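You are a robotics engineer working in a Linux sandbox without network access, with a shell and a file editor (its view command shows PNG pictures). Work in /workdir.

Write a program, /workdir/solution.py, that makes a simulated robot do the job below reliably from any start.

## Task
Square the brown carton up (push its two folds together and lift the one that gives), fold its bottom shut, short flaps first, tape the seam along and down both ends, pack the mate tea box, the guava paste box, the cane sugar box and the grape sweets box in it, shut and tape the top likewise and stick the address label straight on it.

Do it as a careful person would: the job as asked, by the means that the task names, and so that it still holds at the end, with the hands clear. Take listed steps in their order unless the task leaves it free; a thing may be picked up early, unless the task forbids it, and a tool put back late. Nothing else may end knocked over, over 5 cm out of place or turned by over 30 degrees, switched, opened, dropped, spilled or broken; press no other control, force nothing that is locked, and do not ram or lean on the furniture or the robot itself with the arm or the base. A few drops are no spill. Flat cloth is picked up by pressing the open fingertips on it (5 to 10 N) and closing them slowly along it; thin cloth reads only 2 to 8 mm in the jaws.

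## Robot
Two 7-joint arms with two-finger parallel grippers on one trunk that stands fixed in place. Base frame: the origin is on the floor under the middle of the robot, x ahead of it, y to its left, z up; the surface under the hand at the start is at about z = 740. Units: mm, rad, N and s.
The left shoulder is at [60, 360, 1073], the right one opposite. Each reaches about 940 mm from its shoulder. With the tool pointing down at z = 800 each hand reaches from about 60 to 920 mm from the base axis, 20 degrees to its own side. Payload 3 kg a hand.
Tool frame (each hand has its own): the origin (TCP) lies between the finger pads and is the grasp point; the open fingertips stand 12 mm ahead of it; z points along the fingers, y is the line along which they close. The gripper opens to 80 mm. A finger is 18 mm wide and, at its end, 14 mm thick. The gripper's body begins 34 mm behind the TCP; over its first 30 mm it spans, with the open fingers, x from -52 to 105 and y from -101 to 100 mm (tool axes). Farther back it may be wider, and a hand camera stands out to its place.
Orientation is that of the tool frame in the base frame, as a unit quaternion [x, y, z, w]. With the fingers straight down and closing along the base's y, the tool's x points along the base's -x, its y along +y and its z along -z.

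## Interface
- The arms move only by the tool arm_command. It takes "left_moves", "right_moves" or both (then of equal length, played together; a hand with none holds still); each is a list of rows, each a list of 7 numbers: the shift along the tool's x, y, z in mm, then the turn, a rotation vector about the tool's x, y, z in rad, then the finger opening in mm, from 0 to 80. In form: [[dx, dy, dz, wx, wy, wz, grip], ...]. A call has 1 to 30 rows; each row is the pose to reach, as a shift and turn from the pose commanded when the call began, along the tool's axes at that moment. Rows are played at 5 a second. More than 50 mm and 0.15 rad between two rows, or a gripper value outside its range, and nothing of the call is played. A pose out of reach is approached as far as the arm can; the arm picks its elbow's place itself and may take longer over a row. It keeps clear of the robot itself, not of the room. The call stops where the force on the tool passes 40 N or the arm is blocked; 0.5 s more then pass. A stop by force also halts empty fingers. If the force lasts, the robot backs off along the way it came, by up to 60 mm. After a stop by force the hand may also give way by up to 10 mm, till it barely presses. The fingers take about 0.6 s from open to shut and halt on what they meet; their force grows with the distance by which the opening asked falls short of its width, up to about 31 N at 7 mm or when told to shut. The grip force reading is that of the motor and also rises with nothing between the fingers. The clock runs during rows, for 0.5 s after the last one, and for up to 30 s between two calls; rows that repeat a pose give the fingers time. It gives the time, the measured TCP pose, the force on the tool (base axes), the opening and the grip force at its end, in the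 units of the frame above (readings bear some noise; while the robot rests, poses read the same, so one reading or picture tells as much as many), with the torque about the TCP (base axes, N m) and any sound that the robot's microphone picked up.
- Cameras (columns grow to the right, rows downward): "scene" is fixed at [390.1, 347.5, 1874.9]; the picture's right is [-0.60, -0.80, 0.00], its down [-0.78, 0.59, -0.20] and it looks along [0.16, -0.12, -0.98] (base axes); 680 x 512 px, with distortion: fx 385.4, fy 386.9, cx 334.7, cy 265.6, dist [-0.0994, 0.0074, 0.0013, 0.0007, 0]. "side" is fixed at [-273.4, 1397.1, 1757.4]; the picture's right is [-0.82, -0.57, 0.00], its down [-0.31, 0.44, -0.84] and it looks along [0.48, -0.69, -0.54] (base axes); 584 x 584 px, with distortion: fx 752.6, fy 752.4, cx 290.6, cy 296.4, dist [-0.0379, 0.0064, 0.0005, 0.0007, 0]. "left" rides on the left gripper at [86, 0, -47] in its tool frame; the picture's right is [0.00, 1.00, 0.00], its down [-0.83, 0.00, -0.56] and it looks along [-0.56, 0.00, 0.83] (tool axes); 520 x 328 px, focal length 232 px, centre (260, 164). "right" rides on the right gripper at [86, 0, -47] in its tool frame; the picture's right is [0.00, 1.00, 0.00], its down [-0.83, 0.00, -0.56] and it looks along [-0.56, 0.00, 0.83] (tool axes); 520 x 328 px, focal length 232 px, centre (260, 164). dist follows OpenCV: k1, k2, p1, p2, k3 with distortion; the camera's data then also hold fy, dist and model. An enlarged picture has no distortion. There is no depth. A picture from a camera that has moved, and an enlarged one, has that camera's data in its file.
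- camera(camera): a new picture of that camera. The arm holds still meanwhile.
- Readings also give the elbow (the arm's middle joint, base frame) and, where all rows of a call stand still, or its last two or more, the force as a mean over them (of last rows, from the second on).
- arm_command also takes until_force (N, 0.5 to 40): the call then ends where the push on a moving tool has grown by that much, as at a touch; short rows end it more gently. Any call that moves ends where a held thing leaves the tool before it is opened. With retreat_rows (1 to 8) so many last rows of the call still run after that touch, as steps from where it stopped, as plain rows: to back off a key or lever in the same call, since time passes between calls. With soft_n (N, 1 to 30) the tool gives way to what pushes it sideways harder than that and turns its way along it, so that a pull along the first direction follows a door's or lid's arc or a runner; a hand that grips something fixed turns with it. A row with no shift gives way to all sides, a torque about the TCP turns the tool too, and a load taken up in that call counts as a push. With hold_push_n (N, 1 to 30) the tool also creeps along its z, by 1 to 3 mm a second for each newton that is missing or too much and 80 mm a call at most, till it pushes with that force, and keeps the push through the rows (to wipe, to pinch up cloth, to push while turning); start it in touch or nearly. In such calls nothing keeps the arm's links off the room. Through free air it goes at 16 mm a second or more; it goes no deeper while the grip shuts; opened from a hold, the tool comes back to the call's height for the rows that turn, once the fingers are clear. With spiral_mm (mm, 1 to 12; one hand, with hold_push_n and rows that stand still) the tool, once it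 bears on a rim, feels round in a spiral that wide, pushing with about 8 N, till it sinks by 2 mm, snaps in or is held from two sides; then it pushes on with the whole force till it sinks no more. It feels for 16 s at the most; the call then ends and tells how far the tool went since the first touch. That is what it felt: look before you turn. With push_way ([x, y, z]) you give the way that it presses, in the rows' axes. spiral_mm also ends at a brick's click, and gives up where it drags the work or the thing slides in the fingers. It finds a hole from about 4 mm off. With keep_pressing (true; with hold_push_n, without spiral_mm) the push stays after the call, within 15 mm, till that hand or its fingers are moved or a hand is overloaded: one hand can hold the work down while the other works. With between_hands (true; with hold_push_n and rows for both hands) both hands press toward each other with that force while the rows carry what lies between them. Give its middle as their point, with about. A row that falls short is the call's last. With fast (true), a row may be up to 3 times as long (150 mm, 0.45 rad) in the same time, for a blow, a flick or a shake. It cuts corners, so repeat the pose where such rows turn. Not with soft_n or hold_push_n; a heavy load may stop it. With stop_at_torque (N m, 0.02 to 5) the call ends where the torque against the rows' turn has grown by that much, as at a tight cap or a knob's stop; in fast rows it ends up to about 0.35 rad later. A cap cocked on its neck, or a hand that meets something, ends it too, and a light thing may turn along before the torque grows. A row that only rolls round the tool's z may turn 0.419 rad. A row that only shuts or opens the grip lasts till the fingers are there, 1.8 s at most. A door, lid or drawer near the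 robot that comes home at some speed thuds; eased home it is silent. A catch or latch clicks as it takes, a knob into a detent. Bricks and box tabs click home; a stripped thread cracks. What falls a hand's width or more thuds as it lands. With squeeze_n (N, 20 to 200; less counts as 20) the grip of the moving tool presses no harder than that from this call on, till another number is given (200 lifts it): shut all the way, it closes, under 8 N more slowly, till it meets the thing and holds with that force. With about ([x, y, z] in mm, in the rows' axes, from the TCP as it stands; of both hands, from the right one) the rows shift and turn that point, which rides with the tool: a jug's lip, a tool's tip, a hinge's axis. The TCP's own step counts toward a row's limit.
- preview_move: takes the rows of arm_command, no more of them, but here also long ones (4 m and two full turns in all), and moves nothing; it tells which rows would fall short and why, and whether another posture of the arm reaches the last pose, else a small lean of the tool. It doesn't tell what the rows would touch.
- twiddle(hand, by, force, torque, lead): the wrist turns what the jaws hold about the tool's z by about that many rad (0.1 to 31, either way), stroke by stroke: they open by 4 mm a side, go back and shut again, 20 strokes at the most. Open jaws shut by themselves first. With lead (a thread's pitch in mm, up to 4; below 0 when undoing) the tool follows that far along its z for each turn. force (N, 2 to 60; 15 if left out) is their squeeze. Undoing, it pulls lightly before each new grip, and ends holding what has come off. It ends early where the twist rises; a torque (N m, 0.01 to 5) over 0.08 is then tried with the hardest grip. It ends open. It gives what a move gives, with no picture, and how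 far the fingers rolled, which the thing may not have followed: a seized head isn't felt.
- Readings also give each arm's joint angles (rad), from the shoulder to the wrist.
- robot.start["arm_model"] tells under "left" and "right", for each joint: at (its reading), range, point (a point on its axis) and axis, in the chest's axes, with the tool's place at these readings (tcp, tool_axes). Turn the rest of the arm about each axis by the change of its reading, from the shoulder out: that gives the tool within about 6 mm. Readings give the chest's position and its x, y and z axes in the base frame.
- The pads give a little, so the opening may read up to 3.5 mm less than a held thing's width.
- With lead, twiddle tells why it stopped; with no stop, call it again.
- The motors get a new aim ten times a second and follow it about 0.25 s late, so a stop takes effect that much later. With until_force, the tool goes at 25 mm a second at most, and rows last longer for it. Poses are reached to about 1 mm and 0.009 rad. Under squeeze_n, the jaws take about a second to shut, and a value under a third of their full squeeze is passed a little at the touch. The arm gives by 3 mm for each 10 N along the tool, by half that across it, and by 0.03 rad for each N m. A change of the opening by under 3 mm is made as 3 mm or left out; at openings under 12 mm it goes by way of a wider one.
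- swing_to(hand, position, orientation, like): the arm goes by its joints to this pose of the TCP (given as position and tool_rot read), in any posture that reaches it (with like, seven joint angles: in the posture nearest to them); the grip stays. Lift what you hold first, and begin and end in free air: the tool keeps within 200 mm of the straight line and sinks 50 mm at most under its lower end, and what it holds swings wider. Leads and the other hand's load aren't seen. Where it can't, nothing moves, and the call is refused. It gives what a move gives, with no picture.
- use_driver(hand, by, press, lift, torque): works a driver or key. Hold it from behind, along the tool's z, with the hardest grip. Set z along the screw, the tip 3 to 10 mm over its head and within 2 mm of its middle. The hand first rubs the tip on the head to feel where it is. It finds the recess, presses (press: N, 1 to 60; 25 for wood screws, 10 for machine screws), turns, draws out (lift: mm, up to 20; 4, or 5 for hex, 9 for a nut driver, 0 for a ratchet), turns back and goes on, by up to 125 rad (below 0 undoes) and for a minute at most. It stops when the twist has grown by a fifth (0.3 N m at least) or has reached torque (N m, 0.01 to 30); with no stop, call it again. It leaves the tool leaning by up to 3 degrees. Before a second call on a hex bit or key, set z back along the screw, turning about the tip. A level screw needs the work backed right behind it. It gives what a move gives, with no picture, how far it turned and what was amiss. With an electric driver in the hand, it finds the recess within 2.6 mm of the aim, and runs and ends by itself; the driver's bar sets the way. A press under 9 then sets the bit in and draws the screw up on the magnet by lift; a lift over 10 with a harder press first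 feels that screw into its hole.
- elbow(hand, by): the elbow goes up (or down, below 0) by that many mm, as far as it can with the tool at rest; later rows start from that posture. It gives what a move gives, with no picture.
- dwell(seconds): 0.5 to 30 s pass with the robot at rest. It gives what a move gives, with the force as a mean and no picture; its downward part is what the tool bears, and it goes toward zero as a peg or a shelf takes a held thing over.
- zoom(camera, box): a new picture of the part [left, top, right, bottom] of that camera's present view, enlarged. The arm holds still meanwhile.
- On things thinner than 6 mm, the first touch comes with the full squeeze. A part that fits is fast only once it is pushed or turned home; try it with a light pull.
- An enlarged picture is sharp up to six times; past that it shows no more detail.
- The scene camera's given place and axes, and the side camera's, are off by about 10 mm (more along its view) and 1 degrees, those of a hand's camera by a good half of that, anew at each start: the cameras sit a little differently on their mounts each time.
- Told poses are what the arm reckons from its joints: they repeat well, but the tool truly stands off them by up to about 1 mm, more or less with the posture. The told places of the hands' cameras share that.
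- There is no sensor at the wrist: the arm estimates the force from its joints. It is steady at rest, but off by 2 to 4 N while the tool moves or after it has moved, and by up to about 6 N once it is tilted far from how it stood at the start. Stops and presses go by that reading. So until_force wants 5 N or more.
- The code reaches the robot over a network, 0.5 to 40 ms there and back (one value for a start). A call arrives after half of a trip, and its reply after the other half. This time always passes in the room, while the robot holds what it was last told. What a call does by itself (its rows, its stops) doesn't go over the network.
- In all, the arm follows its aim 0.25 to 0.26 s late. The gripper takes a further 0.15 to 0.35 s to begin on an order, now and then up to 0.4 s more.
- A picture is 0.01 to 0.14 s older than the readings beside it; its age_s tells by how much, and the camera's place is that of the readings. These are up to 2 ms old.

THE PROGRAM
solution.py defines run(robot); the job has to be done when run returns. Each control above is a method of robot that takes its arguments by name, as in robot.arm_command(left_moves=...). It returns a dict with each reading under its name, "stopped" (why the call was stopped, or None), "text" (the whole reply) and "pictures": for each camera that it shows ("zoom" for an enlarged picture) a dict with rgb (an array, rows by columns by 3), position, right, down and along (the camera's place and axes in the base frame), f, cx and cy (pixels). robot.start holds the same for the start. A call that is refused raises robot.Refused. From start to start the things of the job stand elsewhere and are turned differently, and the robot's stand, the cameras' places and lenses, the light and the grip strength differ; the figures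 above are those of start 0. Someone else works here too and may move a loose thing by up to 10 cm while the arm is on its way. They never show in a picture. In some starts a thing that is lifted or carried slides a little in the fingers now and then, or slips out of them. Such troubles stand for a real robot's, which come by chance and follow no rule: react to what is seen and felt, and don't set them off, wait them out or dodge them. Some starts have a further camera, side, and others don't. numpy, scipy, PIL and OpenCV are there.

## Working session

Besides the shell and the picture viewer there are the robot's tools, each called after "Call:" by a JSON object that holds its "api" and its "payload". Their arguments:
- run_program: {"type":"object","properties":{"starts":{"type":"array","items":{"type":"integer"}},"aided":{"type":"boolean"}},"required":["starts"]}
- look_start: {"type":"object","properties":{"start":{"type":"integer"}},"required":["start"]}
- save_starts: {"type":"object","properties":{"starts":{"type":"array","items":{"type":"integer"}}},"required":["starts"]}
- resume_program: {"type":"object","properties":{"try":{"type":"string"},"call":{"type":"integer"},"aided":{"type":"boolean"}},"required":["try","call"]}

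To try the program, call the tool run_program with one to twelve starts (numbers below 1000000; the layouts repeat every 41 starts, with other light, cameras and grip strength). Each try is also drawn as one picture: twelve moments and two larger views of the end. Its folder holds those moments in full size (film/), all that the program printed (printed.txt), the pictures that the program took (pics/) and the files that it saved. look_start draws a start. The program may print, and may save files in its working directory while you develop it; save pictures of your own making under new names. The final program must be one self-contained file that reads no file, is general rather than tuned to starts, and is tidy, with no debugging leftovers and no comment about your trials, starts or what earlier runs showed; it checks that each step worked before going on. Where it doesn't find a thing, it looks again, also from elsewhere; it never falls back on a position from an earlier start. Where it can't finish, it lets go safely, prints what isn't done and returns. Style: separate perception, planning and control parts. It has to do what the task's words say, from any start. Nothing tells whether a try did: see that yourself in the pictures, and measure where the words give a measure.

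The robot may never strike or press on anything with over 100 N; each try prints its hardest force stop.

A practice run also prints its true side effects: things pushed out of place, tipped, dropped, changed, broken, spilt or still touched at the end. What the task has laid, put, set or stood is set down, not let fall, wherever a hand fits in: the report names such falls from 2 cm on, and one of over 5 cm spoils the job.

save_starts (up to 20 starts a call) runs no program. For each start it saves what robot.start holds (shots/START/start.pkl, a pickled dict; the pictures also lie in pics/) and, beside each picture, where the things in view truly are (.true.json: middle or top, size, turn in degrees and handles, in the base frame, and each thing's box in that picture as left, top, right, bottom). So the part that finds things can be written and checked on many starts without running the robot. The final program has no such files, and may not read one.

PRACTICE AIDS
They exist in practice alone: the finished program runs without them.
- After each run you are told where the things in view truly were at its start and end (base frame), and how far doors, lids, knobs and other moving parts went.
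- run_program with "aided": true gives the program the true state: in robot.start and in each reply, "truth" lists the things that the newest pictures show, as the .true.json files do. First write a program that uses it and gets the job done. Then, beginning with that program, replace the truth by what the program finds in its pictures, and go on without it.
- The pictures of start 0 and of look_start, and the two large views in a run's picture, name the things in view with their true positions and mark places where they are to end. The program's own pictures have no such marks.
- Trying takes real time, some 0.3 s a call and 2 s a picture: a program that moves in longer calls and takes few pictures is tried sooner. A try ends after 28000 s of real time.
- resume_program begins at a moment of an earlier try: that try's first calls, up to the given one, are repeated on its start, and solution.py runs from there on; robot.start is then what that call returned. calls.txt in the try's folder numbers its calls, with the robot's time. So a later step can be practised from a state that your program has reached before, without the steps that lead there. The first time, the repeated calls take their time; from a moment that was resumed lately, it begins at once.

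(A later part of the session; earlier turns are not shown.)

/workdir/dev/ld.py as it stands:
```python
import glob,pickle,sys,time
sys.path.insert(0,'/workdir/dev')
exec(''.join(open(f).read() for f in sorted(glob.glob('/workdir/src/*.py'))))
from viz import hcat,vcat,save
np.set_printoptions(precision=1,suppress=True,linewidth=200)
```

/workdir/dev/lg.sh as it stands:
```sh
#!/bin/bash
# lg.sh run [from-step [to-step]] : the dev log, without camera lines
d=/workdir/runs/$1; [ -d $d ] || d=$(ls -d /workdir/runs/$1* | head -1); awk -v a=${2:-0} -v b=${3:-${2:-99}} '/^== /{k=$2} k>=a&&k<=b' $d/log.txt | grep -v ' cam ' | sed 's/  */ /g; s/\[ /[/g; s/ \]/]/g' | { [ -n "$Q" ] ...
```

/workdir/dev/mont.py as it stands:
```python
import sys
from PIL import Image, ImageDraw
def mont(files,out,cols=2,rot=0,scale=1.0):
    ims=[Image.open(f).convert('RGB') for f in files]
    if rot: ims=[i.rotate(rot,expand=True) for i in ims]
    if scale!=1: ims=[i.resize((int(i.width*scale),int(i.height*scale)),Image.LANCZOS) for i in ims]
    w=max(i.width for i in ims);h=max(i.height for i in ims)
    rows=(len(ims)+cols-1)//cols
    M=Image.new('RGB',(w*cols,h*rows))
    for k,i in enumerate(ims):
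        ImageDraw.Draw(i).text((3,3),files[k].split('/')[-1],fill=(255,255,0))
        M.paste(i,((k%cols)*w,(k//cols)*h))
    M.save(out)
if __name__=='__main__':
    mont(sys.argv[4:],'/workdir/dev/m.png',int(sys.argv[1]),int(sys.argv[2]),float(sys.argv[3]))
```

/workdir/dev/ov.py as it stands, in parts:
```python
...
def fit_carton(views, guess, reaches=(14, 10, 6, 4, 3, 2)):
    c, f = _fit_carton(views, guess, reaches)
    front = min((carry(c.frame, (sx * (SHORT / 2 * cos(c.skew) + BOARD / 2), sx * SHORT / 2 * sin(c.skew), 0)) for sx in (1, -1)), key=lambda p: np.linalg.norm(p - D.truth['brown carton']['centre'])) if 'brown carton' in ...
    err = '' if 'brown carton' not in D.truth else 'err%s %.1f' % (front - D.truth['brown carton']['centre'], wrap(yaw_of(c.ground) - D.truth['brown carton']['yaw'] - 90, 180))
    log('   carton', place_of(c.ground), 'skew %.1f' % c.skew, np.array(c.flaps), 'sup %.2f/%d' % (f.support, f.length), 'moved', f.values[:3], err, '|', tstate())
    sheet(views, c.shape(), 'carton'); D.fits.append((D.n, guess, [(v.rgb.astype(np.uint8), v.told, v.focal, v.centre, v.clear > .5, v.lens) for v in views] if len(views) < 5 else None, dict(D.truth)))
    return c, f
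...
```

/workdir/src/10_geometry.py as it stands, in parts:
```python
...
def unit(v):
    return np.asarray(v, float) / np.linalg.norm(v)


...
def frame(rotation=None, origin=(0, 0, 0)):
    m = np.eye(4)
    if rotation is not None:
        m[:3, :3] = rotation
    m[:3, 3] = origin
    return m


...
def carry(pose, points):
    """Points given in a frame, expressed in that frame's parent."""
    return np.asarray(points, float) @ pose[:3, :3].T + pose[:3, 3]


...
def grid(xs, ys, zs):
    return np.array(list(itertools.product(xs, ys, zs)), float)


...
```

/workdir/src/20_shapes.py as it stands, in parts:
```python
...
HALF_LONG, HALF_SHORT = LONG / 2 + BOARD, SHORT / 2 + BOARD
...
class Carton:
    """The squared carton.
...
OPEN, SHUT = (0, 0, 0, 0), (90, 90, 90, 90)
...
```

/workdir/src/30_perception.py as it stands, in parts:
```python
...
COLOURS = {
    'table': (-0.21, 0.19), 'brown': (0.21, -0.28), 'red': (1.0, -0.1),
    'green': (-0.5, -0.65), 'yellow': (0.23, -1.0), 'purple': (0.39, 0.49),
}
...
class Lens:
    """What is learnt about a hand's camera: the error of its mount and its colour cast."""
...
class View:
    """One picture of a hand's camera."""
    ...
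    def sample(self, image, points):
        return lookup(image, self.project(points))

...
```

```bash
cd /workdir; for s in 2 26 27 36; do echo "--- $s"; dev/lg.sh 060_start${s}/ 0 99 | grep -B4 "SETBACK the carton seems" | cut -c1-220; done
```

```text
--- 2
#59 70s park/travel R[440 -570 1130] F[-1.9 0.9 -1.1] w80 | C[554 28 742] y-69 t0 w86 
#61 73s stand_up/travel L[400 -42 1190] F[1.3 -1.6 2.6] w50 | C[554 28 742] y-69 t0 w86 
#62 75s stand_up/travel L[402 -41 895] F[1.5 -2.3 3.4] w50 | C[554 28 742] y-69 t0 w86 
 carton [557.9 12.7 21.7] skew -14.0 [-0.9 -2.3 0.4 -0.3] sup 0.61/542 moved [1.4 -11.7 0.4] err[-2.8 1.5 -0.2] 0.7 | C[554 28 742] y-69 t0 w86 
 SETBACK the carton seems to have been moved
--- 26
#56 71s swing/swing swing_to L[505 136 1190] F[0. -1.7 -0.2] w80 | C[674 157 742] y-86 t0 w87 
#57 72s stand_up/travel L[505 136 1190] F[0.1 -1.7 0.] w50 | C[674 157 742] y-86 t0 w87 
#58 74s stand_up/travel L[505 135 895] F[-0.3 -1.8 -0.6] w50 | C[674 157 742] y-86 t0 w87 
 carton [674.5 145.1 4.6] skew -8.0 [-0.2 -5.1 0.3 1.3] sup 0.82/716 moved [1. -6.3 1.] err[-0.3 -1.4 -0.2] 0.6 | C[674 157 742] y-86 t0 w87 
 SETBACK the carton seems to have been moved
--- 27
#227 360s swing/swing swing_to L[415 48 1190] F[1.5 -1.8 0.3] w80 | C[673 72 742] y-85 t0 w88 bb=52 fb=52 lb=89 rb=89 
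#228 361s stand_up/travel L[415 48 1190] F[1.4 -2.7 0.7] w50 | C[673 72 742] y-85 t0 w88 bb=52 fb=52 lb=89 rb=89 
#229 363s stand_up/travel L[416 48 895] F[1.8 -2.9 0.5] w50 | C[673 72 742] y-85 t0 w88 bb=52 fb=52 lb=89 rb=89 
 carton [633. 64.7 6.6] skew -0.0 [2.2 -1. 1.3 -0.9] sup 0.23/187 moved [48.2 6.6 3.3] err[-40. -7.3 -0.2] 1.6 | C[673 72 742] y-85 t0 w88 bb=52 fb=52 lb=89 rb=89
 SETBACK the carton seems to have been moved
--- 36
#196 302s swing/swing swing_to L[419 44 1191] F[1.3 -0.4 -2.8] w80 | C[590 46 895] y-89 t180 w89 bb=90 fb=90 lb=91 rb=91 
#197 303s stand_up/travel L[419 44 1190] F[1.6 -0.3 -3.2] w50 | C[590 46 895] y-89 t180 w89 bb=90 fb=90 lb=91 rb=91 
#198 305s stand_up/travel L[419 44 896] F[1.3 0.3 -3.4] w50 | C[590 46 895] y-89 t180 w89 bb=90 fb=90 lb=91 rb=91 
 carton [592.5 38.5 -3.1] skew 0.0 [0.4 4.2 0.7 -7.8] sup 0.67/444 moved [3.8 -8.1 -3.9] err[2.5 -7.5 0.4] -4.1 | C[590 46 895] y-89 t180 w89 bb=90 fb=90 lb=91 rb=91
 SETBACK the carton seems to have been moved
```

```bash
cd /workdir; dev/lg.sh 060_start26 4 4 | sed 's/ | C.*lb=[0-9]* rb=[0-9]*//' | cut -c1-200 | sed -n 8,50p; tail -3 runs/060_start26/calls.txt | cut -c1-300
```

```text
#121 164s look_from/travel R[699 -322 1130] F[0.3 0.5 0.] w80 
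 locate red [674.1 -193.1 3.7] score 0.84 sup 0.99/142 red tape gun err[1.1 -1.1] -0.3
#124 167s take_gun/travel R[729 -189 1130] F[-0.5 0.2 0.3] w50 
#125 170s take_gun/travel R[729 -189 817] F[-0.9 -0.3 -0.5] w50 
 locate red [670.8 -192.1 3.3] score 0.00 sup 0.71/227 red tape gun err[-2.2 -0.1] -0.7
#127 172s tape/take_gun R[725 -188 771] F[-0.5 -1.3 -1.1] w50 
#128 174s take_gun/grip R[725 -189 772] F[-1.2 -0.5 2.6] w22 
#129 175s tape/take_gun R[725 -189 810] F[0.2 -0.5 -5.2] w22 
#130 178s travel/rise R[725 -189 1212] F[0. 0.7 -0.6] w0 stopped in row 11 (right hand): the held thing left the tool; the commanded pose is now the measured one heard: thud, th
 SETBACK stopped in row 11 (right hand): the held thing left the tool; the commanded pose is now the measured one
#131 180s _run_code/let_go L[649 125 993] F[-0.4 1.3 -0.5] w72 
#132 181s _run_code/let_go R[725 -189 1253] F[-0.1 0.2 -0.8] w0 
== 4 taping the bottom (after call 132)
#133 183s travel/rise L[649 125 1220] F[-1.1 -0.1 0.6] w72 
 sync left [1.1 0.4 8.3] 0.1
#135 184s hold_carton/travel L[649 125 1211] F[-0.6 0.2 0.5] w72 
#136 186s hold_carton/travel L[650 124 1009] F[-0.6 -0.5 0.7] w72 
#137 188s tape/hold_carton L[651 124 956] F[0. 0.8 10.7] w71 
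#138 189s tape/hold_carton L[651 125 953] F[-1.7 -0.1 19.1] w71 
#140 192s look_from/travel R[632 -130 1130] F[-0.6 -0.9 -1.2] w80 
 carton [654. 60.4 3.] skew 1.1 [91.7 90.5 89.8 90.] sup 0.89/521 moved [1.2 0.2 -0.] err[0.4 -0.9 0.5] -0.0
#143 194s look_from/travel R[700 -323 1130] F[-1.4 1.5 -1.5] w80 
 locate red [658.8 -415.1 52.2] score 0.76 sup 0.95/153 address label err[-111.2 -2.1] 35.2
#146 196s take_gun/travel R[685 -365 1142] F[-0.1 0.3 -1.9] w50 
#147 198s take_gun/travel R[686 -366 818] F[-4.8 0.8 6.2] w50 
 locate red [652.5 -420.5 51.5] score 0.00 sup 0.63/229 red tape gun err[-2.5 -2.5] -0.5
 SETBACK the gun seems to have been moved
#149 200s _run_code/let_go L[650 125 985] F[-0.7 0. 0.8] w72 
#150 201s _run_code/let_go R[686 -366 855] F[-0.3 -0.5 -1.6] w50 
== 4 taping the bottom (after call 150)
#151 203s travel/rise L[649 124 1130] F[-0.4 1.1 -0.1] w72 
#153 204s hold_carton/travel L[651 124 1130] F[0.2 0.2 -0.5] w72 
#154 205s hold_carton/travel L[651 124 1010] F[-0.5 0.8 0.] w72 
#155 207s tape/hold_carton L[652 125 957] F[-1.4 1.4 11.1] w71 
#156 208s tape/hold_carton L[653 125 953] F[-1.9 2.9 19.1] w71 
#157 211s travel/rise R[685 -366 1143] F[0.3 0.5 -0.1] w50 
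#159 212s look_from/travel R[634 -129 1129] F[0.6 -0.3 -0.4] w80 
 carton [654.1 61.6 3.2] skew 0.8 [91.8 87.9 90. 90.] sup 0.91/472 moved [0.1 1.2 0.2] err[0.5 -0.6 0.5] 0.2
#162 216s look_from/travel R[699 -544 1130] F[-0.9 -0.4 0.1] w80 
 locate red [656.2 -419. 52.3] score 0.84 sup 0.94/129 red tape gun err[1.2 -1.] 0.3
#165 218s take_gun/travel R[683 -370 1142] F[-0.2 -0.1 -0.1] w50 
#166 221s take_gun/travel R[685 -368 820] F[-4.5 2.4 9.3] w50 
 locate red [653.5 -421.3 52.2] score 0.00 sup 0.56/203 red tape gun err[-1.5 -3.3] 0.2
166 220.9 s arm_command
167 221.0 s camera
168 222.3 s arm_command
```

```bash
cd /workdir; Q=1 dev/lg.sh 060_start36 14 14 | sed 's/ | C.*lb=[0-9]* rb=[0-9]*//' | cut -c1-260 | head -24
```

```text
== 14 sticking the label on (after call 452)
#454 734s look_from/travel R[503 -456 1129] F[-1.6 -2.3 0.6] w80 q[0.6 -0.5 -0.7 2.3 -0.4 1.2 -1.5] | C[651 45 802] y-86 t90 w89 bb=90 bt=91 fb=90 ft=90 lb=90 lt=95 rb=90 rt=95 
 locate white [502.4 -375.3 -3.2] score 0.89 sup 0.98/390 address label err[-0.6 -0.3] -0.2
 sync left [-1. 2.1 -0.5] 0.2
#457 737s park/travel L[441 568 1129] F[-2.1 2.2 -1.2] w80 q[-0.6 -0.4 0.1 2.3 0. 1.2 -2.1] | C[651 45 802] y-86 t90 w89 bb=90 bt=91 fb=90 ft=90 lb=90 lt=95 rb=90 rt=95 
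#458 741s swing/swing swing_to R[418 -370 968] F[-1.5 -1.4 0.7] w80 q[-0.5 -0.6 0.8 3. 1.8 0.1 0.2] | C[651 45 802] y-86 t90 w89 bb=90 bt=91 fb=90 ft=90 lb=90 lt=95 rb=90 rt=95 
#459 743s label/travel R[418 -370 968] F[-1.7 -1.5 0.5] w30 q[-0.5 -0.6 0.8 3. 1.8 0.1 0.2] | C[651 45 802] y-86 t90 w89 bb=90 bt=91 fb=90 ft=90 lb=90 lt=95 rb=90 rt=95 
#460 744s label/travel R[418 -371 868] F[1. -3.3 0.9] w30 q[-1.2 -0.5 1.6 2.9 2.5 0.4 -0.4] | C[651 45 802] y-86 t90 w89 bb=90 bt=91 fb=90 ft=90 lb=90 lt=95 rb=90 rt=95 
 locate white [502.8 -376.8 -3.3] score 0.00 sup 0.92/648 address label err[-0.2 -1.8] -0.3
#462 745s _run_code/label R[440 -373 841] F[-0.8 -3.2 1.2] w30 | C[651 45 802] y-86 t90 w89 bb=90 bt=91 fb=90 ft=90 lb=90 lt=95 rb=90 rt=95 
#463 748s _run_code/label R[462 -374 844] F[0.9 -0.6 1.4] w30 | C[651 45 802] y-86 t90 w89 bb=90 bt=91 fb=90 ft=90 lb=90 lt=95 rb=90 rt=95 
#464 750s label/grip R[462 -374 844] F[1.2 -0.7 1.5] w0 | C[651 45 802] y-86 t90 w89 bb=90 bt=91 fb=90 ft=90 lb=90 lt=95 rb=90 rt=95 
#465 754s _run_code/label R[451 -374 979] F[-0.4 -1.3 0.8] w0 | C[651 45 802] y-86 t90 w89 bb=90 bt=91 fb=90 ft=90 lb=90 lt=95 rb=90 rt=95 
#466 756s travel/rise R[451 -374 1167] F[0. -1.9 -0.7] w0 | C[651 45 802] y-86 t90 w89 bb=90 bt=91 fb=90 ft=90 lb=90 lt=95 rb=90 rt=95 
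#468 759s label/travel R[546 -82 1167] F[-1.3 -3.8 -1.7] w0 q[-0.2 -0.1 0.5 2.1 0.8 1.1 -0.1] | C[651 45 802] y-86 t90 w89 bb=90 bt=91 fb=90 ft=90 lb=90 lt=95 rb=90 rt=95 
#469 760s label/travel R[546 -81 1062] F[-1.4 -2.9 1.] w0 q[-0.2 -0. 0.5 2.2 0.8 0.9 -0.2] | C[651 45 802] y-86 t90 w89 bb=90 bt=91 fb=90 ft=90 lb=90 lt=95 rb=90 rt=95 
 sync left [1.5 -1.5 -0.4] 0.4
#471 764s hold_carton/travel L[568 133 1131] F[-0.2 1. -2.3] w72 q[-0.2 -0.1 0.5 2.1 0.5 1.1 -1.5] | C[651 45 802] y-86 t90 w89 bb=90 bt=91 fb=90 ft=90 lb=90 lt=95 rb=90 rt=95 
#472 766s hold_carton/travel L[567 131 937] F[-1.8 1. -1.4] w72 q[-0.2 0.2 0.6 2.3 0.6 0.6 -1.6] | C[651 45 802] y-86 t90 w89 bb=90 bt=91 fb=90 ft=90 lb=90 lt=95 rb=90 rt=95 
#473 768s label/hold_carton L[567 132 880] F[-2.9 1.5 0.8] w72 | C[651 45 802] y-86 t90 w89 bb=90 bt=91 fb=90 ft=90 lb=90 lt=95 rb=90 rt=95 
#474 770s label/hold_carton L[567 131 879] F[-7.3 1.2 16.4] w72 | C[651 45 802] y-86 t90 w89 bb=90 bt=91 fb=90 ft=90 lb=90 lt=95 rb=90 rt=95 
#475 772s _run_code/label R[539 42 1016] F[-2.1 -2.6 -0.6] w0 | C[651 45 802] y-86 t90 w89 bb=90 bt=91 fb=90 ft=90 lb=90 lt=95 rb=90 rt=95 right hand out of reach, approached as far as the arm can: row 8 (row 8: the arm would meet
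 SETBACK the right hand fell short of its aim
#476 773s _run_code/let_go L[567 132 912] F[-1.5 0.2 -2.6] w72 | C[651 45 802] y-86 t90 w89 bb=90 bt=91 fb=90 ft=90 lb=90 lt=95 rb=90 rt=95 
```

```bash
cd /workdir; for s in 1 36 2; do echo "--- $s"; Q=1 W=400 dev/lg.sh 060_start${s}/ 4 4 | sed 's/ | C.*lb=[0-9]* rb=[0-9]*//' | grep -A7 "take_gun/grip" | cut -c1-330; done; cat dev/fake.py | head -80
```

```text
--- 1
#119 164s take_gun/grip R[675 -235 775] F[-3.5 3.3 7.6] w23 
#120 165s tape/take_gun R[673 -236 810] F[-1.7 1. -5.4] w22 
#121 168s travel/rise R[673 -237 1225] F[-1.6 0.9 -5.1] w22 
#122 preview right hand would fall short: row 6, 7, 8, 9, 10 (row 6: the arm would meet the other arm; short by 217.0 mm and 3.857 rad; another posture of the arm reaches the last pose)
#123 173s lay_tape/travel R[589 -139 1212] F[0.5 1.6 -6.6] w22 q[0.6 -0.3 -0.1 2.4 -2.3 0.7 -0.7] 
#124 174s lay_tape/travel R[589 -138 1153] F[-1. 2.1 -5.7] w22 q[0.6 -0.2 -0.1 2.5 -2.4 0.8 -0.6] 
#125 177s tape/lay_tape R[590 -224 1022] F[0.7 2.4 -6.1] w22 
#126 179s tape/lay_tape R[590 -208 1022] F[-0.7 -5.6 -5.1] w23 heard: rip
--- 36
#132 176s take_gun/grip R[653 -191 772] F[-1.4 -2.3 3.2] w22 
#133 177s tape/take_gun R[653 -192 811] F[0.2 -0.7 -3.6] w22 
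#134 180s travel/rise R[653 -192 1212] F[0.3 -2.3 -6.3] w22 
#135 preview right hand would fall short: row 6, 7, 8, 9, 10 (row 6: the arm would meet the other arm; short by 212.0 mm and 3.77 rad; another posture of the arm reaches the last pose)
#136 185s lay_tape/travel R[580 -127 1211] F[-1. -0.2 -5.7] w22 q[0.6 -0.3 -0.1 2.4 -2.3 0.7 -0.7] 
#137 186s lay_tape/travel R[579 -126 1154] F[0.1 -1.2 -4.9] w22 q[0.6 -0.2 -0.1 2.5 -2.4 0.8 -0.6] 
#138 189s tape/lay_tape R[581 -212 1022] F[-0.3 -3.5 -2.5] w22 
#139 191s tape/lay_tape R[582 -197 1022] F[-1.4 -8.4 -4.5] w22 heard: rip
--- 2
#132 183s take_gun/grip R[639 -389 773] F[-1.9 0.6 3.4] w25 
#133 184s tape/take_gun R[639 -390 810] F[-2.4 0.2 -3.7] w22 
#134 187s travel/rise R[639 -389 1225] F[-2.5 1.1 -4.5] w22 
#135 preview right hand would fall short: row 6, 7, 8, 9, 10 (row 6: the arm would meet the other arm; short by 194.0 mm and 0.454 rad; another posture of the arm reaches the last pose)
#136 192s lay_tape/travel R[578 -153 1212] F[-1.8 4.6 -6.] w22 q[0.4 -0.3 0. 2.4 -2.3 0.7 -0.7] 
#137 193s lay_tape/travel R[578 -153 1154] F[-0.1 4.4 -5.5] w22 q[0.4 -0.3 0.1 2.5 -2.4 0.8 -0.5] 
#138 196s tape/lay_tape R[576 -238 1022] F[0.2 4.1 -4.2] w22 
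#139 198s tape/lay_tape R[577 -222 1022] F[0.7 -1.4 -3.5] w22 
--
#195 302s take_gun/grip R[638 -394 773] F[-2.4 0.2 2.8] w24 
#196 303s tape/take_gun R[638 -394 809] F[-2.5 -1.3 -4.2] w22 
#197 306s travel/rise R[640 -395 1224] F[-2.2 -1.1 -4.7] w22 
 sync right [0.1 -3.1 -0.3] 0.8
#198 preview right hand would fall short: row 6, 7, 8, 9, 10 (row 6: the arm would meet the other arm; short by 188.0 mm and 0.401 rad; another posture of the arm reaches the last pose)
#199 311s lay_tape/travel R[580 -155 1212] F[-0.8 3.4 -5.3] w22 q[0.5 -0.3 -0.1 2.4 -2.3 0.7 -0.7] 
#200 312s lay_tape/travel R[580 -155 1154] F[-1.1 4.3 -4.6] w22 q[0.5 -0.3 -0. 2.5 -2.4 0.8 -0.6] 
#201 315s tape/lay_tape R[580 -241 1022] F[-0.2 5.6 -5.5] w22 
--
#258 422s take_gun/grip R[649 -397 773] F[-3. -0.9 3.6] w24 
#259 423s tape/take_gun R[649 -399 809] F[-2.7 -0.2 -3.6] w22 
#260 426s travel/rise R[648 -398 1224] F[-4.6 0.9 -4.8] w22 
#261 preview right hand would fall short: row 6, 7, 8, 9, 10 (row 6: the arm would meet the other arm; short by 181.0 mm and 0.401 rad; another posture of the arm reaches the last pose)
#262 431s lay_tape/travel R[579 -163 1211] F[0.1 5.3 -5.5] w22 q[0.5 -0.4 -0.1 2.4 -2.4 0.7 -0.7] 
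#263 432s lay_tape/travel R[580 -163 1153] F[0.8 5.6 -6.3] w22 q[0.6 -0.3 -0.1 2.5 -2.5 0.8 -0.5] 
#264 435s tape/lay_tape R[580 -248 1022] F[-1.6 3.8 -5.5] w22 
#265 437s tape/lay_tape R[580 -232 1021] F[-1.2 0. -4.8] w23 
# kinematic stand-in: checks plans of all layouts without the simulator
exec(open('/workdir/dev/ld.py').read())
import json,viz,traceback
import os
V=os.environ.get('V')
class Fake:
    class Refused(Exception): pass
    def __init__(s,n):
        s.start=pickle.load(open(f'/workdir/shots/{n}/start.pkl','rb')); s.start.pop('pictures'); st=s.start
        ch=frame(np.transpose(st['chest axes']),st['chest position']); s.m={h:Arm(st['arm_model'][h],ch,SIDE[h]) for h in HANDS}
        s.q={h:s.m[h].at.copy() for h in HANDS}; s.P={h:frame(Rotation.from_quat(st[h+'_tool_rot']).as_matrix(),st[h+'_position']) for h in HANDS}; s.w=both(80); s.t=0; s.notes={}; s.tag=''; s.job=None
    def rep(s,text=''):
        r=dict(text=text,stopped=None,clock=s.t)
        for h in HANDS: r.update({h+'_position':s.P[h][:3,3],h+'_tool_rot':Rotation.from_matrix(s.P[h][:3,:3]).as_quat(),h+'_contact_force':[0,0,0],h+'_grip_width':s.w[h],h+'_joint angles':s.q[h]})
        return r
    def note(s,k,v):
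        k=s.tag+':'+k; s.notes[k]=min(s.notes.get(k,1e9),v)
    def mutual(s):
        if np.linalg.norm(s.P['left'][:3,3]-s.P['right'][:3,3])>520: return
        sh={};cap={}
        for h in HANDS:
            own=finger_shape(s.w[h])+hand_body_shape()[:3]
            if h=='right' and s.w[h]==0 and s.tag.startswith('tap'): own=own+placed(inverse(GUN_GRIP),gun_shape())
            sh[h]=placed(s.P[h],own); pt=s.m[h].forward(s.q[h])[2]; fl=carry(s.P[h],(0,0,-125))
            cap[h]=np.vstack([np.linspace(a,b,6) for a,b in ((pt[3],pt[5]),(pt[5],pt[6]),(pt[6],fl))])
        g=np.linalg.norm(cap['left'][:,None]-cap['right'][None],axis=-1).min()-105
        G={'cc':g}
        for a,b in (HANDS,HANDS[::-1]):
            for i,pr in enumerate(sh[a]): G['%s%d-h'%(a[0],i)]=distance_to([pr],outline(sh[b],6)).min(); G['%s%d-c'%(a[0],i)]=distance_to([pr],cap[b]).min()-52
        k=min(G,key=G.get)
        if G[k]<10: s.note('mutual@%s %s'%(traceback.extract_stack()[-5].name,k),G[k])
    def arm_command(s,**k):
        P00=dict(s.P)
        for i in range(len(k.get('left_moves') or k['right_moves'])):
            if i%2: s.mutual()
            for h in HANDS:
                if h+'_moves' not in k: continue
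                P0=P00[h]; row=k[h+'_moves'][i]
                P=P0@frame(Rotation.from_rotvec(row[3:6]).as_matrix(),row[:3]); d,a=apart(P,s.P[h]); assert d<=50 and a<=8.59
                q=s.m[h].solve(P,s.q[h])
                if q is None:
                    s.note(h[0]+' UNREACH',0)
                    if V: print('UNREACH',s.tag,[f.name for f in traceback.extract_stack()[-6:-3]],h,P[:3,3],s.q[h])
                else:
                    s.q[h]=q; L=s.m[h].limits; sp=np.minimum(q-L[:,0],L[:,1]-q)
                    if sp.min()<.05: s.note(h[0]+' j%d'%(sp.argmin()+1),sp.min())
                    if q[3]<.6: s.note(h[0]+' stretch',q[3])
                s.P[h]=P; s.w[h]=row[6]
                if P[2,3]<1050 and s.job.room.things:
                    skip=[n for n in s.job.room.things if np.linalg.norm(s.job.room.things[n][:2,3]-P[:2,3])<62]
                    c=s.job.room.clearance(hand_points([P],row[6] or 22),skip)
                    if c<2: s.note(h[0]+' gap',c)
        if V=='2' and s.tag.startswith('tap'): print(s.tag,[f.name for f in traceback.extract_stack()[-6:-3]][-2:],*[(s.P[h][:3,3].round(),s.q[h],s.m[h].forward(s.q[h])[2][3].round()) for h in HANDS if h+'_moves' in k])
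        s.t+=len(k.get('left_moves') or k['right_moves'])/5+.5; return s.rep()
    def swing_to(s,hand,position,orientation,like):
        for q in np.linspace(s.q[hand],like,12):
            s.q[hand]=q; s.P[hand]=s.m[hand].forward(q)[0]; s.mutual()
        s.P[hand]=frame(Rotation.from_quat(orientation).as_matrix(),position); s.q[hand]=np.array(like); s.t+=4; s.sw=getattr(s,'sw',0)+1; return s.rep()
    def preview_move(s,**k): return dict(text='')
    def dwell(s,seconds): s.t+=seconds; return s.rep()
def truth_of(n):
    t={}
    for f in glob.glob(f'/workdir/shots/{n}/pics/*.true.json'):
        for o in json.load(open(f))['things']: t[o['name']]=o
    return t
def expect(c,m): pass
Arms.holds=lambda s,h,w: s.opening[h]==0
class FakeJob(Job):
    def look(s,*h): return []
    def confirm_carton(s,*h): pass
    def confirm_thing(s,*h): return np.eye(4)
    def survey(s):
        t=truth_of(s.n); o=t['brown carton']; c=carry(planar(*o['centre'][:2],o['yaw']+90),(0,-75,0)); s.carton=lying_carton(*c[:2],o['yaw']+90,FLAT); T=s.room.things
        for n in BOXES: T[n]=planar(*t[n]['centre'][:2],t[n]['yaw'],t[n]['centre'][2])
        l=t['address label']; T['label']=planar(*l['centre'][:2],l['yaw']+90,815)
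        g=t.get('red tape gun'); T['gun']=planar(*g['handles'][0][:2],g['yaw'],769) if g else planar(l['centre'][0]-30,l['centre'][1]+150,5,769)
        v=viz.load(f'/workdir/shots/{s.n}/pics/000_scene.png'); im=viz.ortho(v,740,300,1100,-600,700,k=.2,grid=0).astype(float)[::-1,::-1]
        blue=(im[...,2]-im[...,0])>.12*im[...,1]; edge=300+5*np.argmax(blue.mean(1)>.15)
        white=(im.min(2)>150)[:,100:160].mean(1); white[:88]=0; foot=300+5*np.argmax(white>.5) if (white>.5).any() else 1000; foot=max(foot,c[0]+160)
        P=plane_points(0,5.); s.room.top=(P[...,0]>edge).astype(np.uint8); s.room.relief=np.where((P[...,0]>foot)&(abs(P[...,1]-c[1])<210),np.minimum(1.45*(P[...,0]-foot)+10,275),0)
```

```bash
cd /workdir; python3 dev/mont.py 2 0 1.5 runs/059_start0/pics/474_left.png runs/059_start0/pics/475_right.png
```

```text
(no output)
```

View /workdir/dev/m.png

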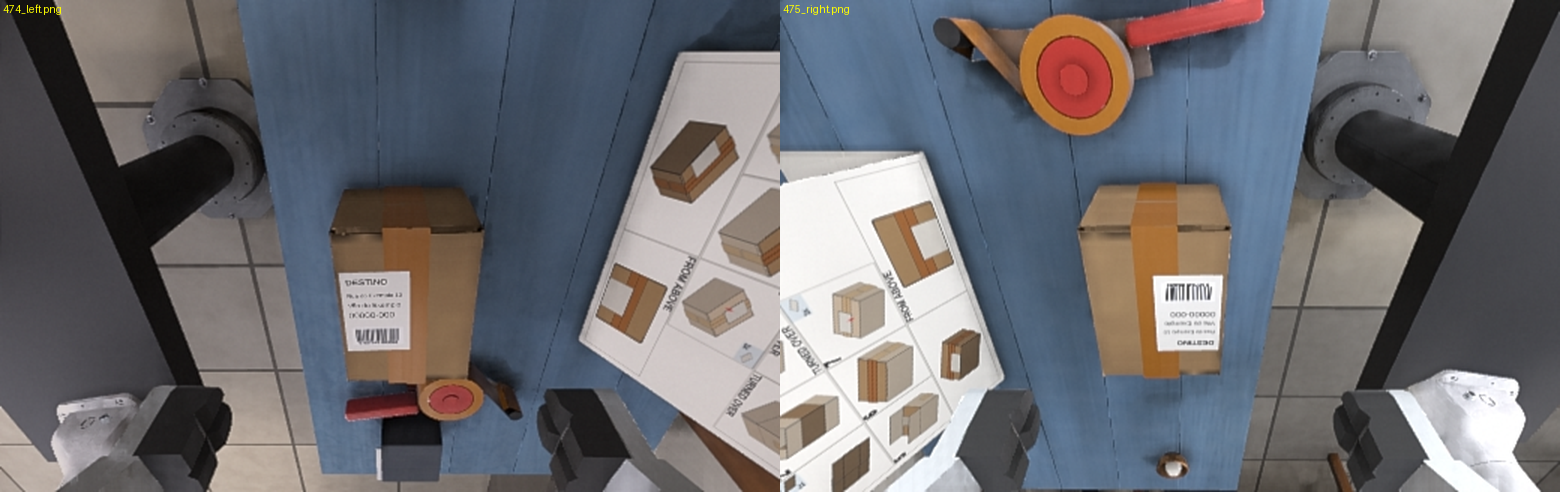

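```bash
cd /workdir; ls runs/061_start6/pics | tail -12; grep -n "GUN\|cam right" runs/061_start6/log.txt | sed 's/| C.*rb=[0-9]*//' | cut -c1-150 | tail -30; cat dev/x2.py; sed -n 80,120p dev/fake.py; cat dev/ld.py
```

```text
121_right.json
121_right.png
126_right.json
126_right.png
131_right.json
131_right.png
140_right.json
140_right.png
146_right.json
146_right.png
4:#106 cam right
8:#110 cam right
11:#112 156s take_gun/grip R[ 694 -265  771] F[-0.6  0.6  0.1] w22   GUN droop 0 dx -1 dz -0 f25
12:#113 158s tape/take_gun R[ 693 -266  811] F[ 0.8  1.3 -5.7] w22   GUN droop 0 dx -1 dz -1 f25
13:#114 160s tape/wait dwell L[ 440  570 1152] F[0.9 0.3 0.4] w80 R[ 693 -266  811] F[ 0.6  1.2 -5.7] w22   GUN droop 0 dx -1 dz -0 f25
14:#115 163s tape/wait dwell L[ 440  570 1152] F[0.8 0.2 0.6] w80 R[ 693 -266  811] F[ 0.6  1.5 -5.7] w22   GUN droop 0 dx -1 dz -0 f25
15:#116 165s tape/wait dwell L[ 440  570 1152] F[0.7 0.4 0.5] w80 R[ 693 -266  811] F[ 0.6  1.2 -5.5] w22   GUN droop 0 dx -1 dz -0 f25
16:#117 cam right
17:#118 168s _run_code/tape R[ 693 -265  890] F[ 0.3 -0.5 -6.3] w22   GUN droop 0 dx -1 dz -0 f24
18:#119 171s tape/wait dwell L[ 440  570 1152] F[ 0.2 -0.5 -0.7] w80 R[ 693 -265  890] F[ 0.5 -0.5 -6.1] w22   GUN droop 0 dx -1 dz -0 f25
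19:#120 172s _run_code/tape R[ 693 -266 1071] F[ 1.   0.1 -5.4] w22   GUN droop 20 dx -0 dz 1 f25
20:#121 176s tape/wait dwell L[ 440  570 1152] F[1.  0.5 0.3] w80 R[ 693 -265 1071] F[ 0.5  0.1 -5.5] w22   GUN droop 20 dx -0 dz 1 f25
21:#122 cam right

def tape(self):
    arms = self.arms
    self.mover.park('left')
    grasp = self.take_gun()
    for _ in range(3): arms.wait(2)
    v = self.look('right')
    arms.move({'right': raised(grasp, 120)}, speed=50); arms.wait(3)
    arms.move({'right': raised(grasp, 300)}, speed=240); arms.wait(3)
    v = self.look('right')
    raise Quit()
Job.tape = tape
        P=plane_points(0,5.); s.room.top=(P[...,0]>edge).astype(np.uint8); s.room.relief=np.where((P[...,0]>foot)&(abs(P[...,1]-c[1])<210),np.minimum(1.45*(P[...,0]-foot)+10,275),0)
        s.mover.rise(*HANDS); s.spot=plan_spot(s.room); s.info='edge %d foot %d spot %s'%(edge,foot,s.spot[:2])
def find_carton(views,*g): return g[0]
def find_gun(v): return J.room.things['gun']
def find_label(v): return J.room.things['label']
def find_box(v,name): return J.room.things[name]
for n in map(int,sys.argv[1:]):
    r=Fake(n); J=r.job=FakeJob(r); J.n=n; t0=time.time()
    for name,step in J.steps():
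        r.tag=''.join(w[:3] for w in name.split() if w not in('the','carton','on','its','box'))
        try: step()
        except Setback as e:
            r.note('SETBACK '+str(e)[:40],0)
            if V: print([f.name for f in traceback.extract_tb(e.__traceback__)],{k:place_of(v) for k,v in J.room.things.items()})
    print(n,J.info,'t%d sw%d cpu%d'%(r.t,r.sw,time.time()-t0),' '.join('[%s %.1f]'%kv for kv in r.notes.items()),flush=True)
import glob,pickle,sys,time
sys.path.insert(0,'/workdir/dev')
exec(''.join(open(f).read() for f in sorted(glob.glob('/workdir/src/*.py'))))
from viz import hcat,vcat,save
np.set_printoptions(precision=1,suppress=True,linewidth=200)
```

```bash
cd /workdir; ls runs/061_start6/pics | tr '\n' ' '; python3 dev/mont.py 3 0 1 runs/061_start6/pics/131_right.png runs/061_start6/pics/140_right.png runs/061_start6/pics/146_right.png; cat runs/061_start6/pics/140_right.json
```

```text
121_right.json 121_right.png 126_right.json 126_right.png 131_right.json 131_right.png 140_right.json 140_right.png 146_right.json 146_right.png {"position": [608.3, -270.2, 858.6], "right": [-0.036, 0.9994, 0.0011], "down": [0.8255, 0.029, 0.5637], "along": [0.5633, 0.0213, -0.826], "f": 231.8, "cx": 260.0, "cy": 164.0, "age_s": 0.025}
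```

View /workdir/dev/m.png

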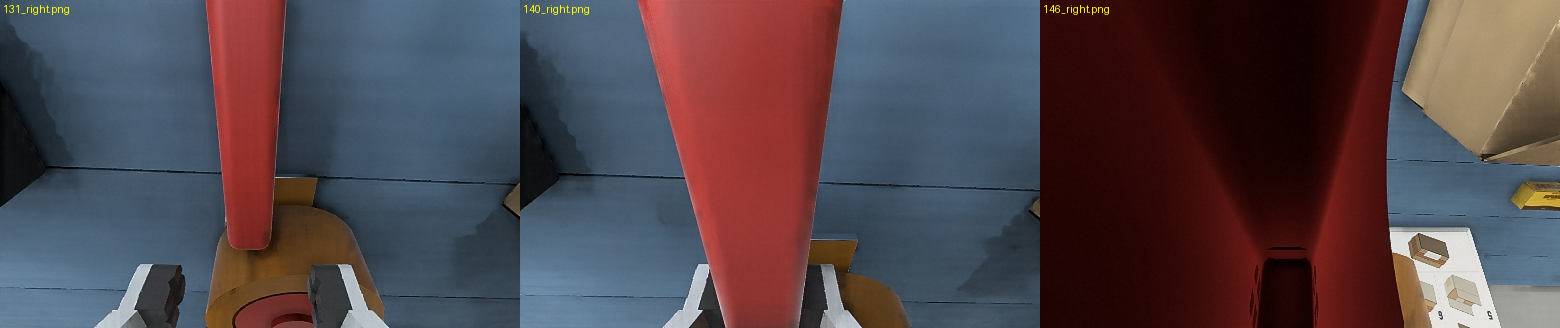

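```bash
cd /workdir; grep -B3 -A1 "held thing left" runs/0{5[3-9],60}*/log.txt | grep -v " cam \|SETBACK" | sed 's/| C.*r[bt]=[-0-9]*//; s/  */ /g; s/^runs.//; s/.log.txt//' | cut -c1-170; sed -n 1,12p runs/060_start36/printed.txt
```

```text
056_start0-#184 355s pack/take_box L[510 388 773] F[-1.3 0.3 -0.8] w80 
056_start0-#185 357s take_box/grip L[510 388 773] F[-1.8 0.6 -0.4] w55 
056_start0- MOVED mate tea box [507.0, 384.0, 759.0] [512.0, 381.0, 759.0] -140.0
056_start0:#186 360s travel/rise L[ 510 389 1079] F[-1.9 -0.4 -0.4] w36 stopped in row 7 (left hand): the held thing left the tool; the commanded pose is now the measured
056_start0-#187 360s travel/rise L[ 510 389 1130] F[-0.3 -0.1 -1.3] w8 
--
056_start0-#191 365s on_setback/put_back L[510 388 792] F[-1. 1. 0.9] w0 stopped in row 3 (left hand): the force on the tool changed by as much as was asked; the commande
056_start0-#192 367s put_back/grip L[510 388 792] F[-0.8 1.5 0.1] w80 
056_start0-#193 368s on_setback/put_back L[493 374 837] F[-0.5 1.7 -0.7] w80 
056_start0-END 193 C[656 29 802] y-89 t90 w90 bb=90 bt=-55 fb=90 ft=-54 lb=90 rb=91
--
057_start0-#268 490s pack/take_box L[436 532 814] F[-0.6 1.5 -0.9] w52 
057_start0-#269 492s travel/rise L[ 436 532 1130] F[ 0.6 0.6 -1.5] w52 
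057_start0- MOVED guava paste box [436.0, 526.0, 1118.0] [491.0, 337.0, 757.0] 126.0
057_start0:#271 494s put_in/travel L[ 493 296 1130] F[-1.5 -0.2 -0.2] w34 stopped in row 6 (left hand): the held thing left the tool; the commanded pose is now the measur
057_start0-#272 496s _run_code/let_go L[ 493 296 1171] F[-1. -0.2 1.1] w0 
--
060_start26-#127 172s tape/take_gun R[ 725 -188 771] F[-0.5 -1.3 -1.1] w50 
060_start26-#128 174s take_gun/grip R[ 725 -189 772] F[-1.2 -0.5 2.6] w22 
060_start26-#129 175s tape/take_gun R[ 725 -189 810] F[ 0.2 -0.5 -5.2] w22 
060_start26:#130 178s travel/rise R[ 725 -189 1212] F[ 0. 0.7 -0.6] w0 stopped in row 11 (right hand): the held thing left the tool; the commanded pose is now the measure
060_start26-#131 180s _run_code/let_go L[649 125 993] F[-0.4 1.3 -0.5] w72 
--
060_start36-#277 422s pack/take_box L[461 431 769] F[-0.8 0.2 -2. ] w80 
060_start36-#278 425s take_box/grip L[461 431 769] F[-2.4 1.1 -1.3] w52 
060_start36-#279 426s pack/take_box L[461 432 815] F[ 1.1 0.8 -3.3] w53 
060_start36:#280 427s travel/rise L[461 432 821] F[-1.2 2. -2.6] w35 stopped in row 1 (left hand): the held thing left the tool; the commanded pose is now the measured on
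060_start36-#281 429s _run_code/let_go L[461 432 861] F[-1.3 0.2 -2.9] w0 
standing the carton on its bottom: the carton seems to have been moved
packing the guava paste box: stopped in row 1 (left hand): the held thing left the tool; the commanded pose is now the measured one
sticking the label on: the right hand fell short of its aim
sticking the label on: the label is not to be seen
```

```bash
cd /workdir; cat dev/ed.py; cat > dev/t20.py <<'E'
exec(open('/workdir/dev/ld.py').read())
import zlib,json
def fits(run):
    out=[]
    for n,g,vs,t in pickle.loads(zlib.decompress(open(f'/workdir/runs/{run}/fits.pkl','rb').read())):
        if not vs: continue
        views=[]
        for png,told,f,c,clear,lens in vs:
            v=View(dict(right=told[:3,0],down=told[:3,1],along=told[:3,2],position=told[:3,3],f=f,cx=c[0]+.5,cy=c[1]+.5,rgb=cv2.imdecode(png,1)),frame(origin=(0,0,5000)),80,Lens(**lens)); v.clear=clear.astype(np.float32); views.append(v)
        out.append((n,Carton(**g),views,t))
    return out
if __name__=='__main__':
  for run in sys.argv[1:]:
    for n,g,views,t in fits(run):
        if g.flaps!=SHUT and min(g.flaps[:2])<75 or len(views)!=2 or views[0].told[2,3]<1100: continue
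        c,f=fit_carton(views,g); hue=unit(COLOURS['brown']); row=[]
        for nm,pts,vs in (('top',lambda x:grid([x],range(-100,101,10),[c.crease+2]),views),('L',lambda x:grid([x],[HALF_LONG],c.crease-np.arange(12,36,4)),views[:1]),('R',lambda x:grid([x],[-HALF_LONG],c.crease-np.arange(12,36,4)),views[1:])):
            row.append(nm+' '+' '.join('%2d'%(100*np.median([v.sample((v.chroma-v.lens.cast)@hue,carry(c.ground,pts(x))) for v in vs])) for x in (-50,-30,-20,-10,10,20,30,50)))
        print(run,n,' | '.join(row))
E
python3 dev/t20.py 060_start1 060_start36 060_start27 060_start2 059_start0
```

```text
def sub(p,*pairs):
    p='/workdir/src/'+p if '/' not in p else p
    s=open(p).read()
    for a,b in zip(pairs[::2],pairs[1::2]):
        assert a in s,(p,a)
        s=s.replace(a,b)
    open(p,'w').write(s)
def cut(p,a,b,new):
    p='/workdir/src/'+p if '/' not in p else p
    s=open(p).read(); i=s.index(a); j=s.index(b,i) if b else len(s)
    open(p,'w').write(s[:i]+new+s[j:])
060_start1 163 top 34 35 70 70 66 65 35 35 | L 38 40 61 58 57 55 40 40 | R 35 35 82 84 84 84 35 35
060_start1 428 top 35 35 72 73 69 69 35 35 | L 36 37 50 49 47 46 37 37 | R 34 34 71 73 71 73 34 34
060_start1 465 top  1  1  1  1 71 70 35 35 | L 37 36 49 49 47 48 36 37 | R 34 34 71 74 74 74 34 34
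060_start1 479 top  0  1  0  1 71 69 35 35 | L 37 39 50 51 49 49 38 39 | R 34 34 71 73 73 73 34 34
060_start36 176 top 34 35 70 69 69 63 35 35 | L 41 42 66 66 57 57 40 42 | R 34 34 83 84 83 83 33 34
060_start36 452 top 35 35 74 71 73 71 35 35 | L 38 38 52 50 51 46 35 36 | R 34 34 70 71 69 73 34 34
060_start27 177 top 34 34 33 40 35 36 39 39 | L 37 38 40 38 39 38 38 40 | R 35 35 34 34 34 34 34 34
060_start2 176 top 34 34 32 37 36 33 35 37 | L 38 44 41 41 43 42 41 41 | R 34 34 33 34 33 34 33 33
060_start2 239 top 34 34 33 37 36 34 35 37 | L 40 43 40 40 41 42 42 44 | R 34 34 34 34 34 33 34 33
060_start2 302 top 34 34 33 39 36 33 35 37 | L 38 40 41 44 43 44 42 43 | R 34 34 34 34 34 34 33 33
059_start0 386 top 34 34 70 71 70 69 34 34 | L 36 35 55 53 53 52 36 37 | R 33 33 68 69 68 68 33 33
059_start0 423 top  2  2  3  3 70 69 34 34 | L 36 36 54 53 52 51 37 37 | R 33 33 68 70 70 69 33 33
```

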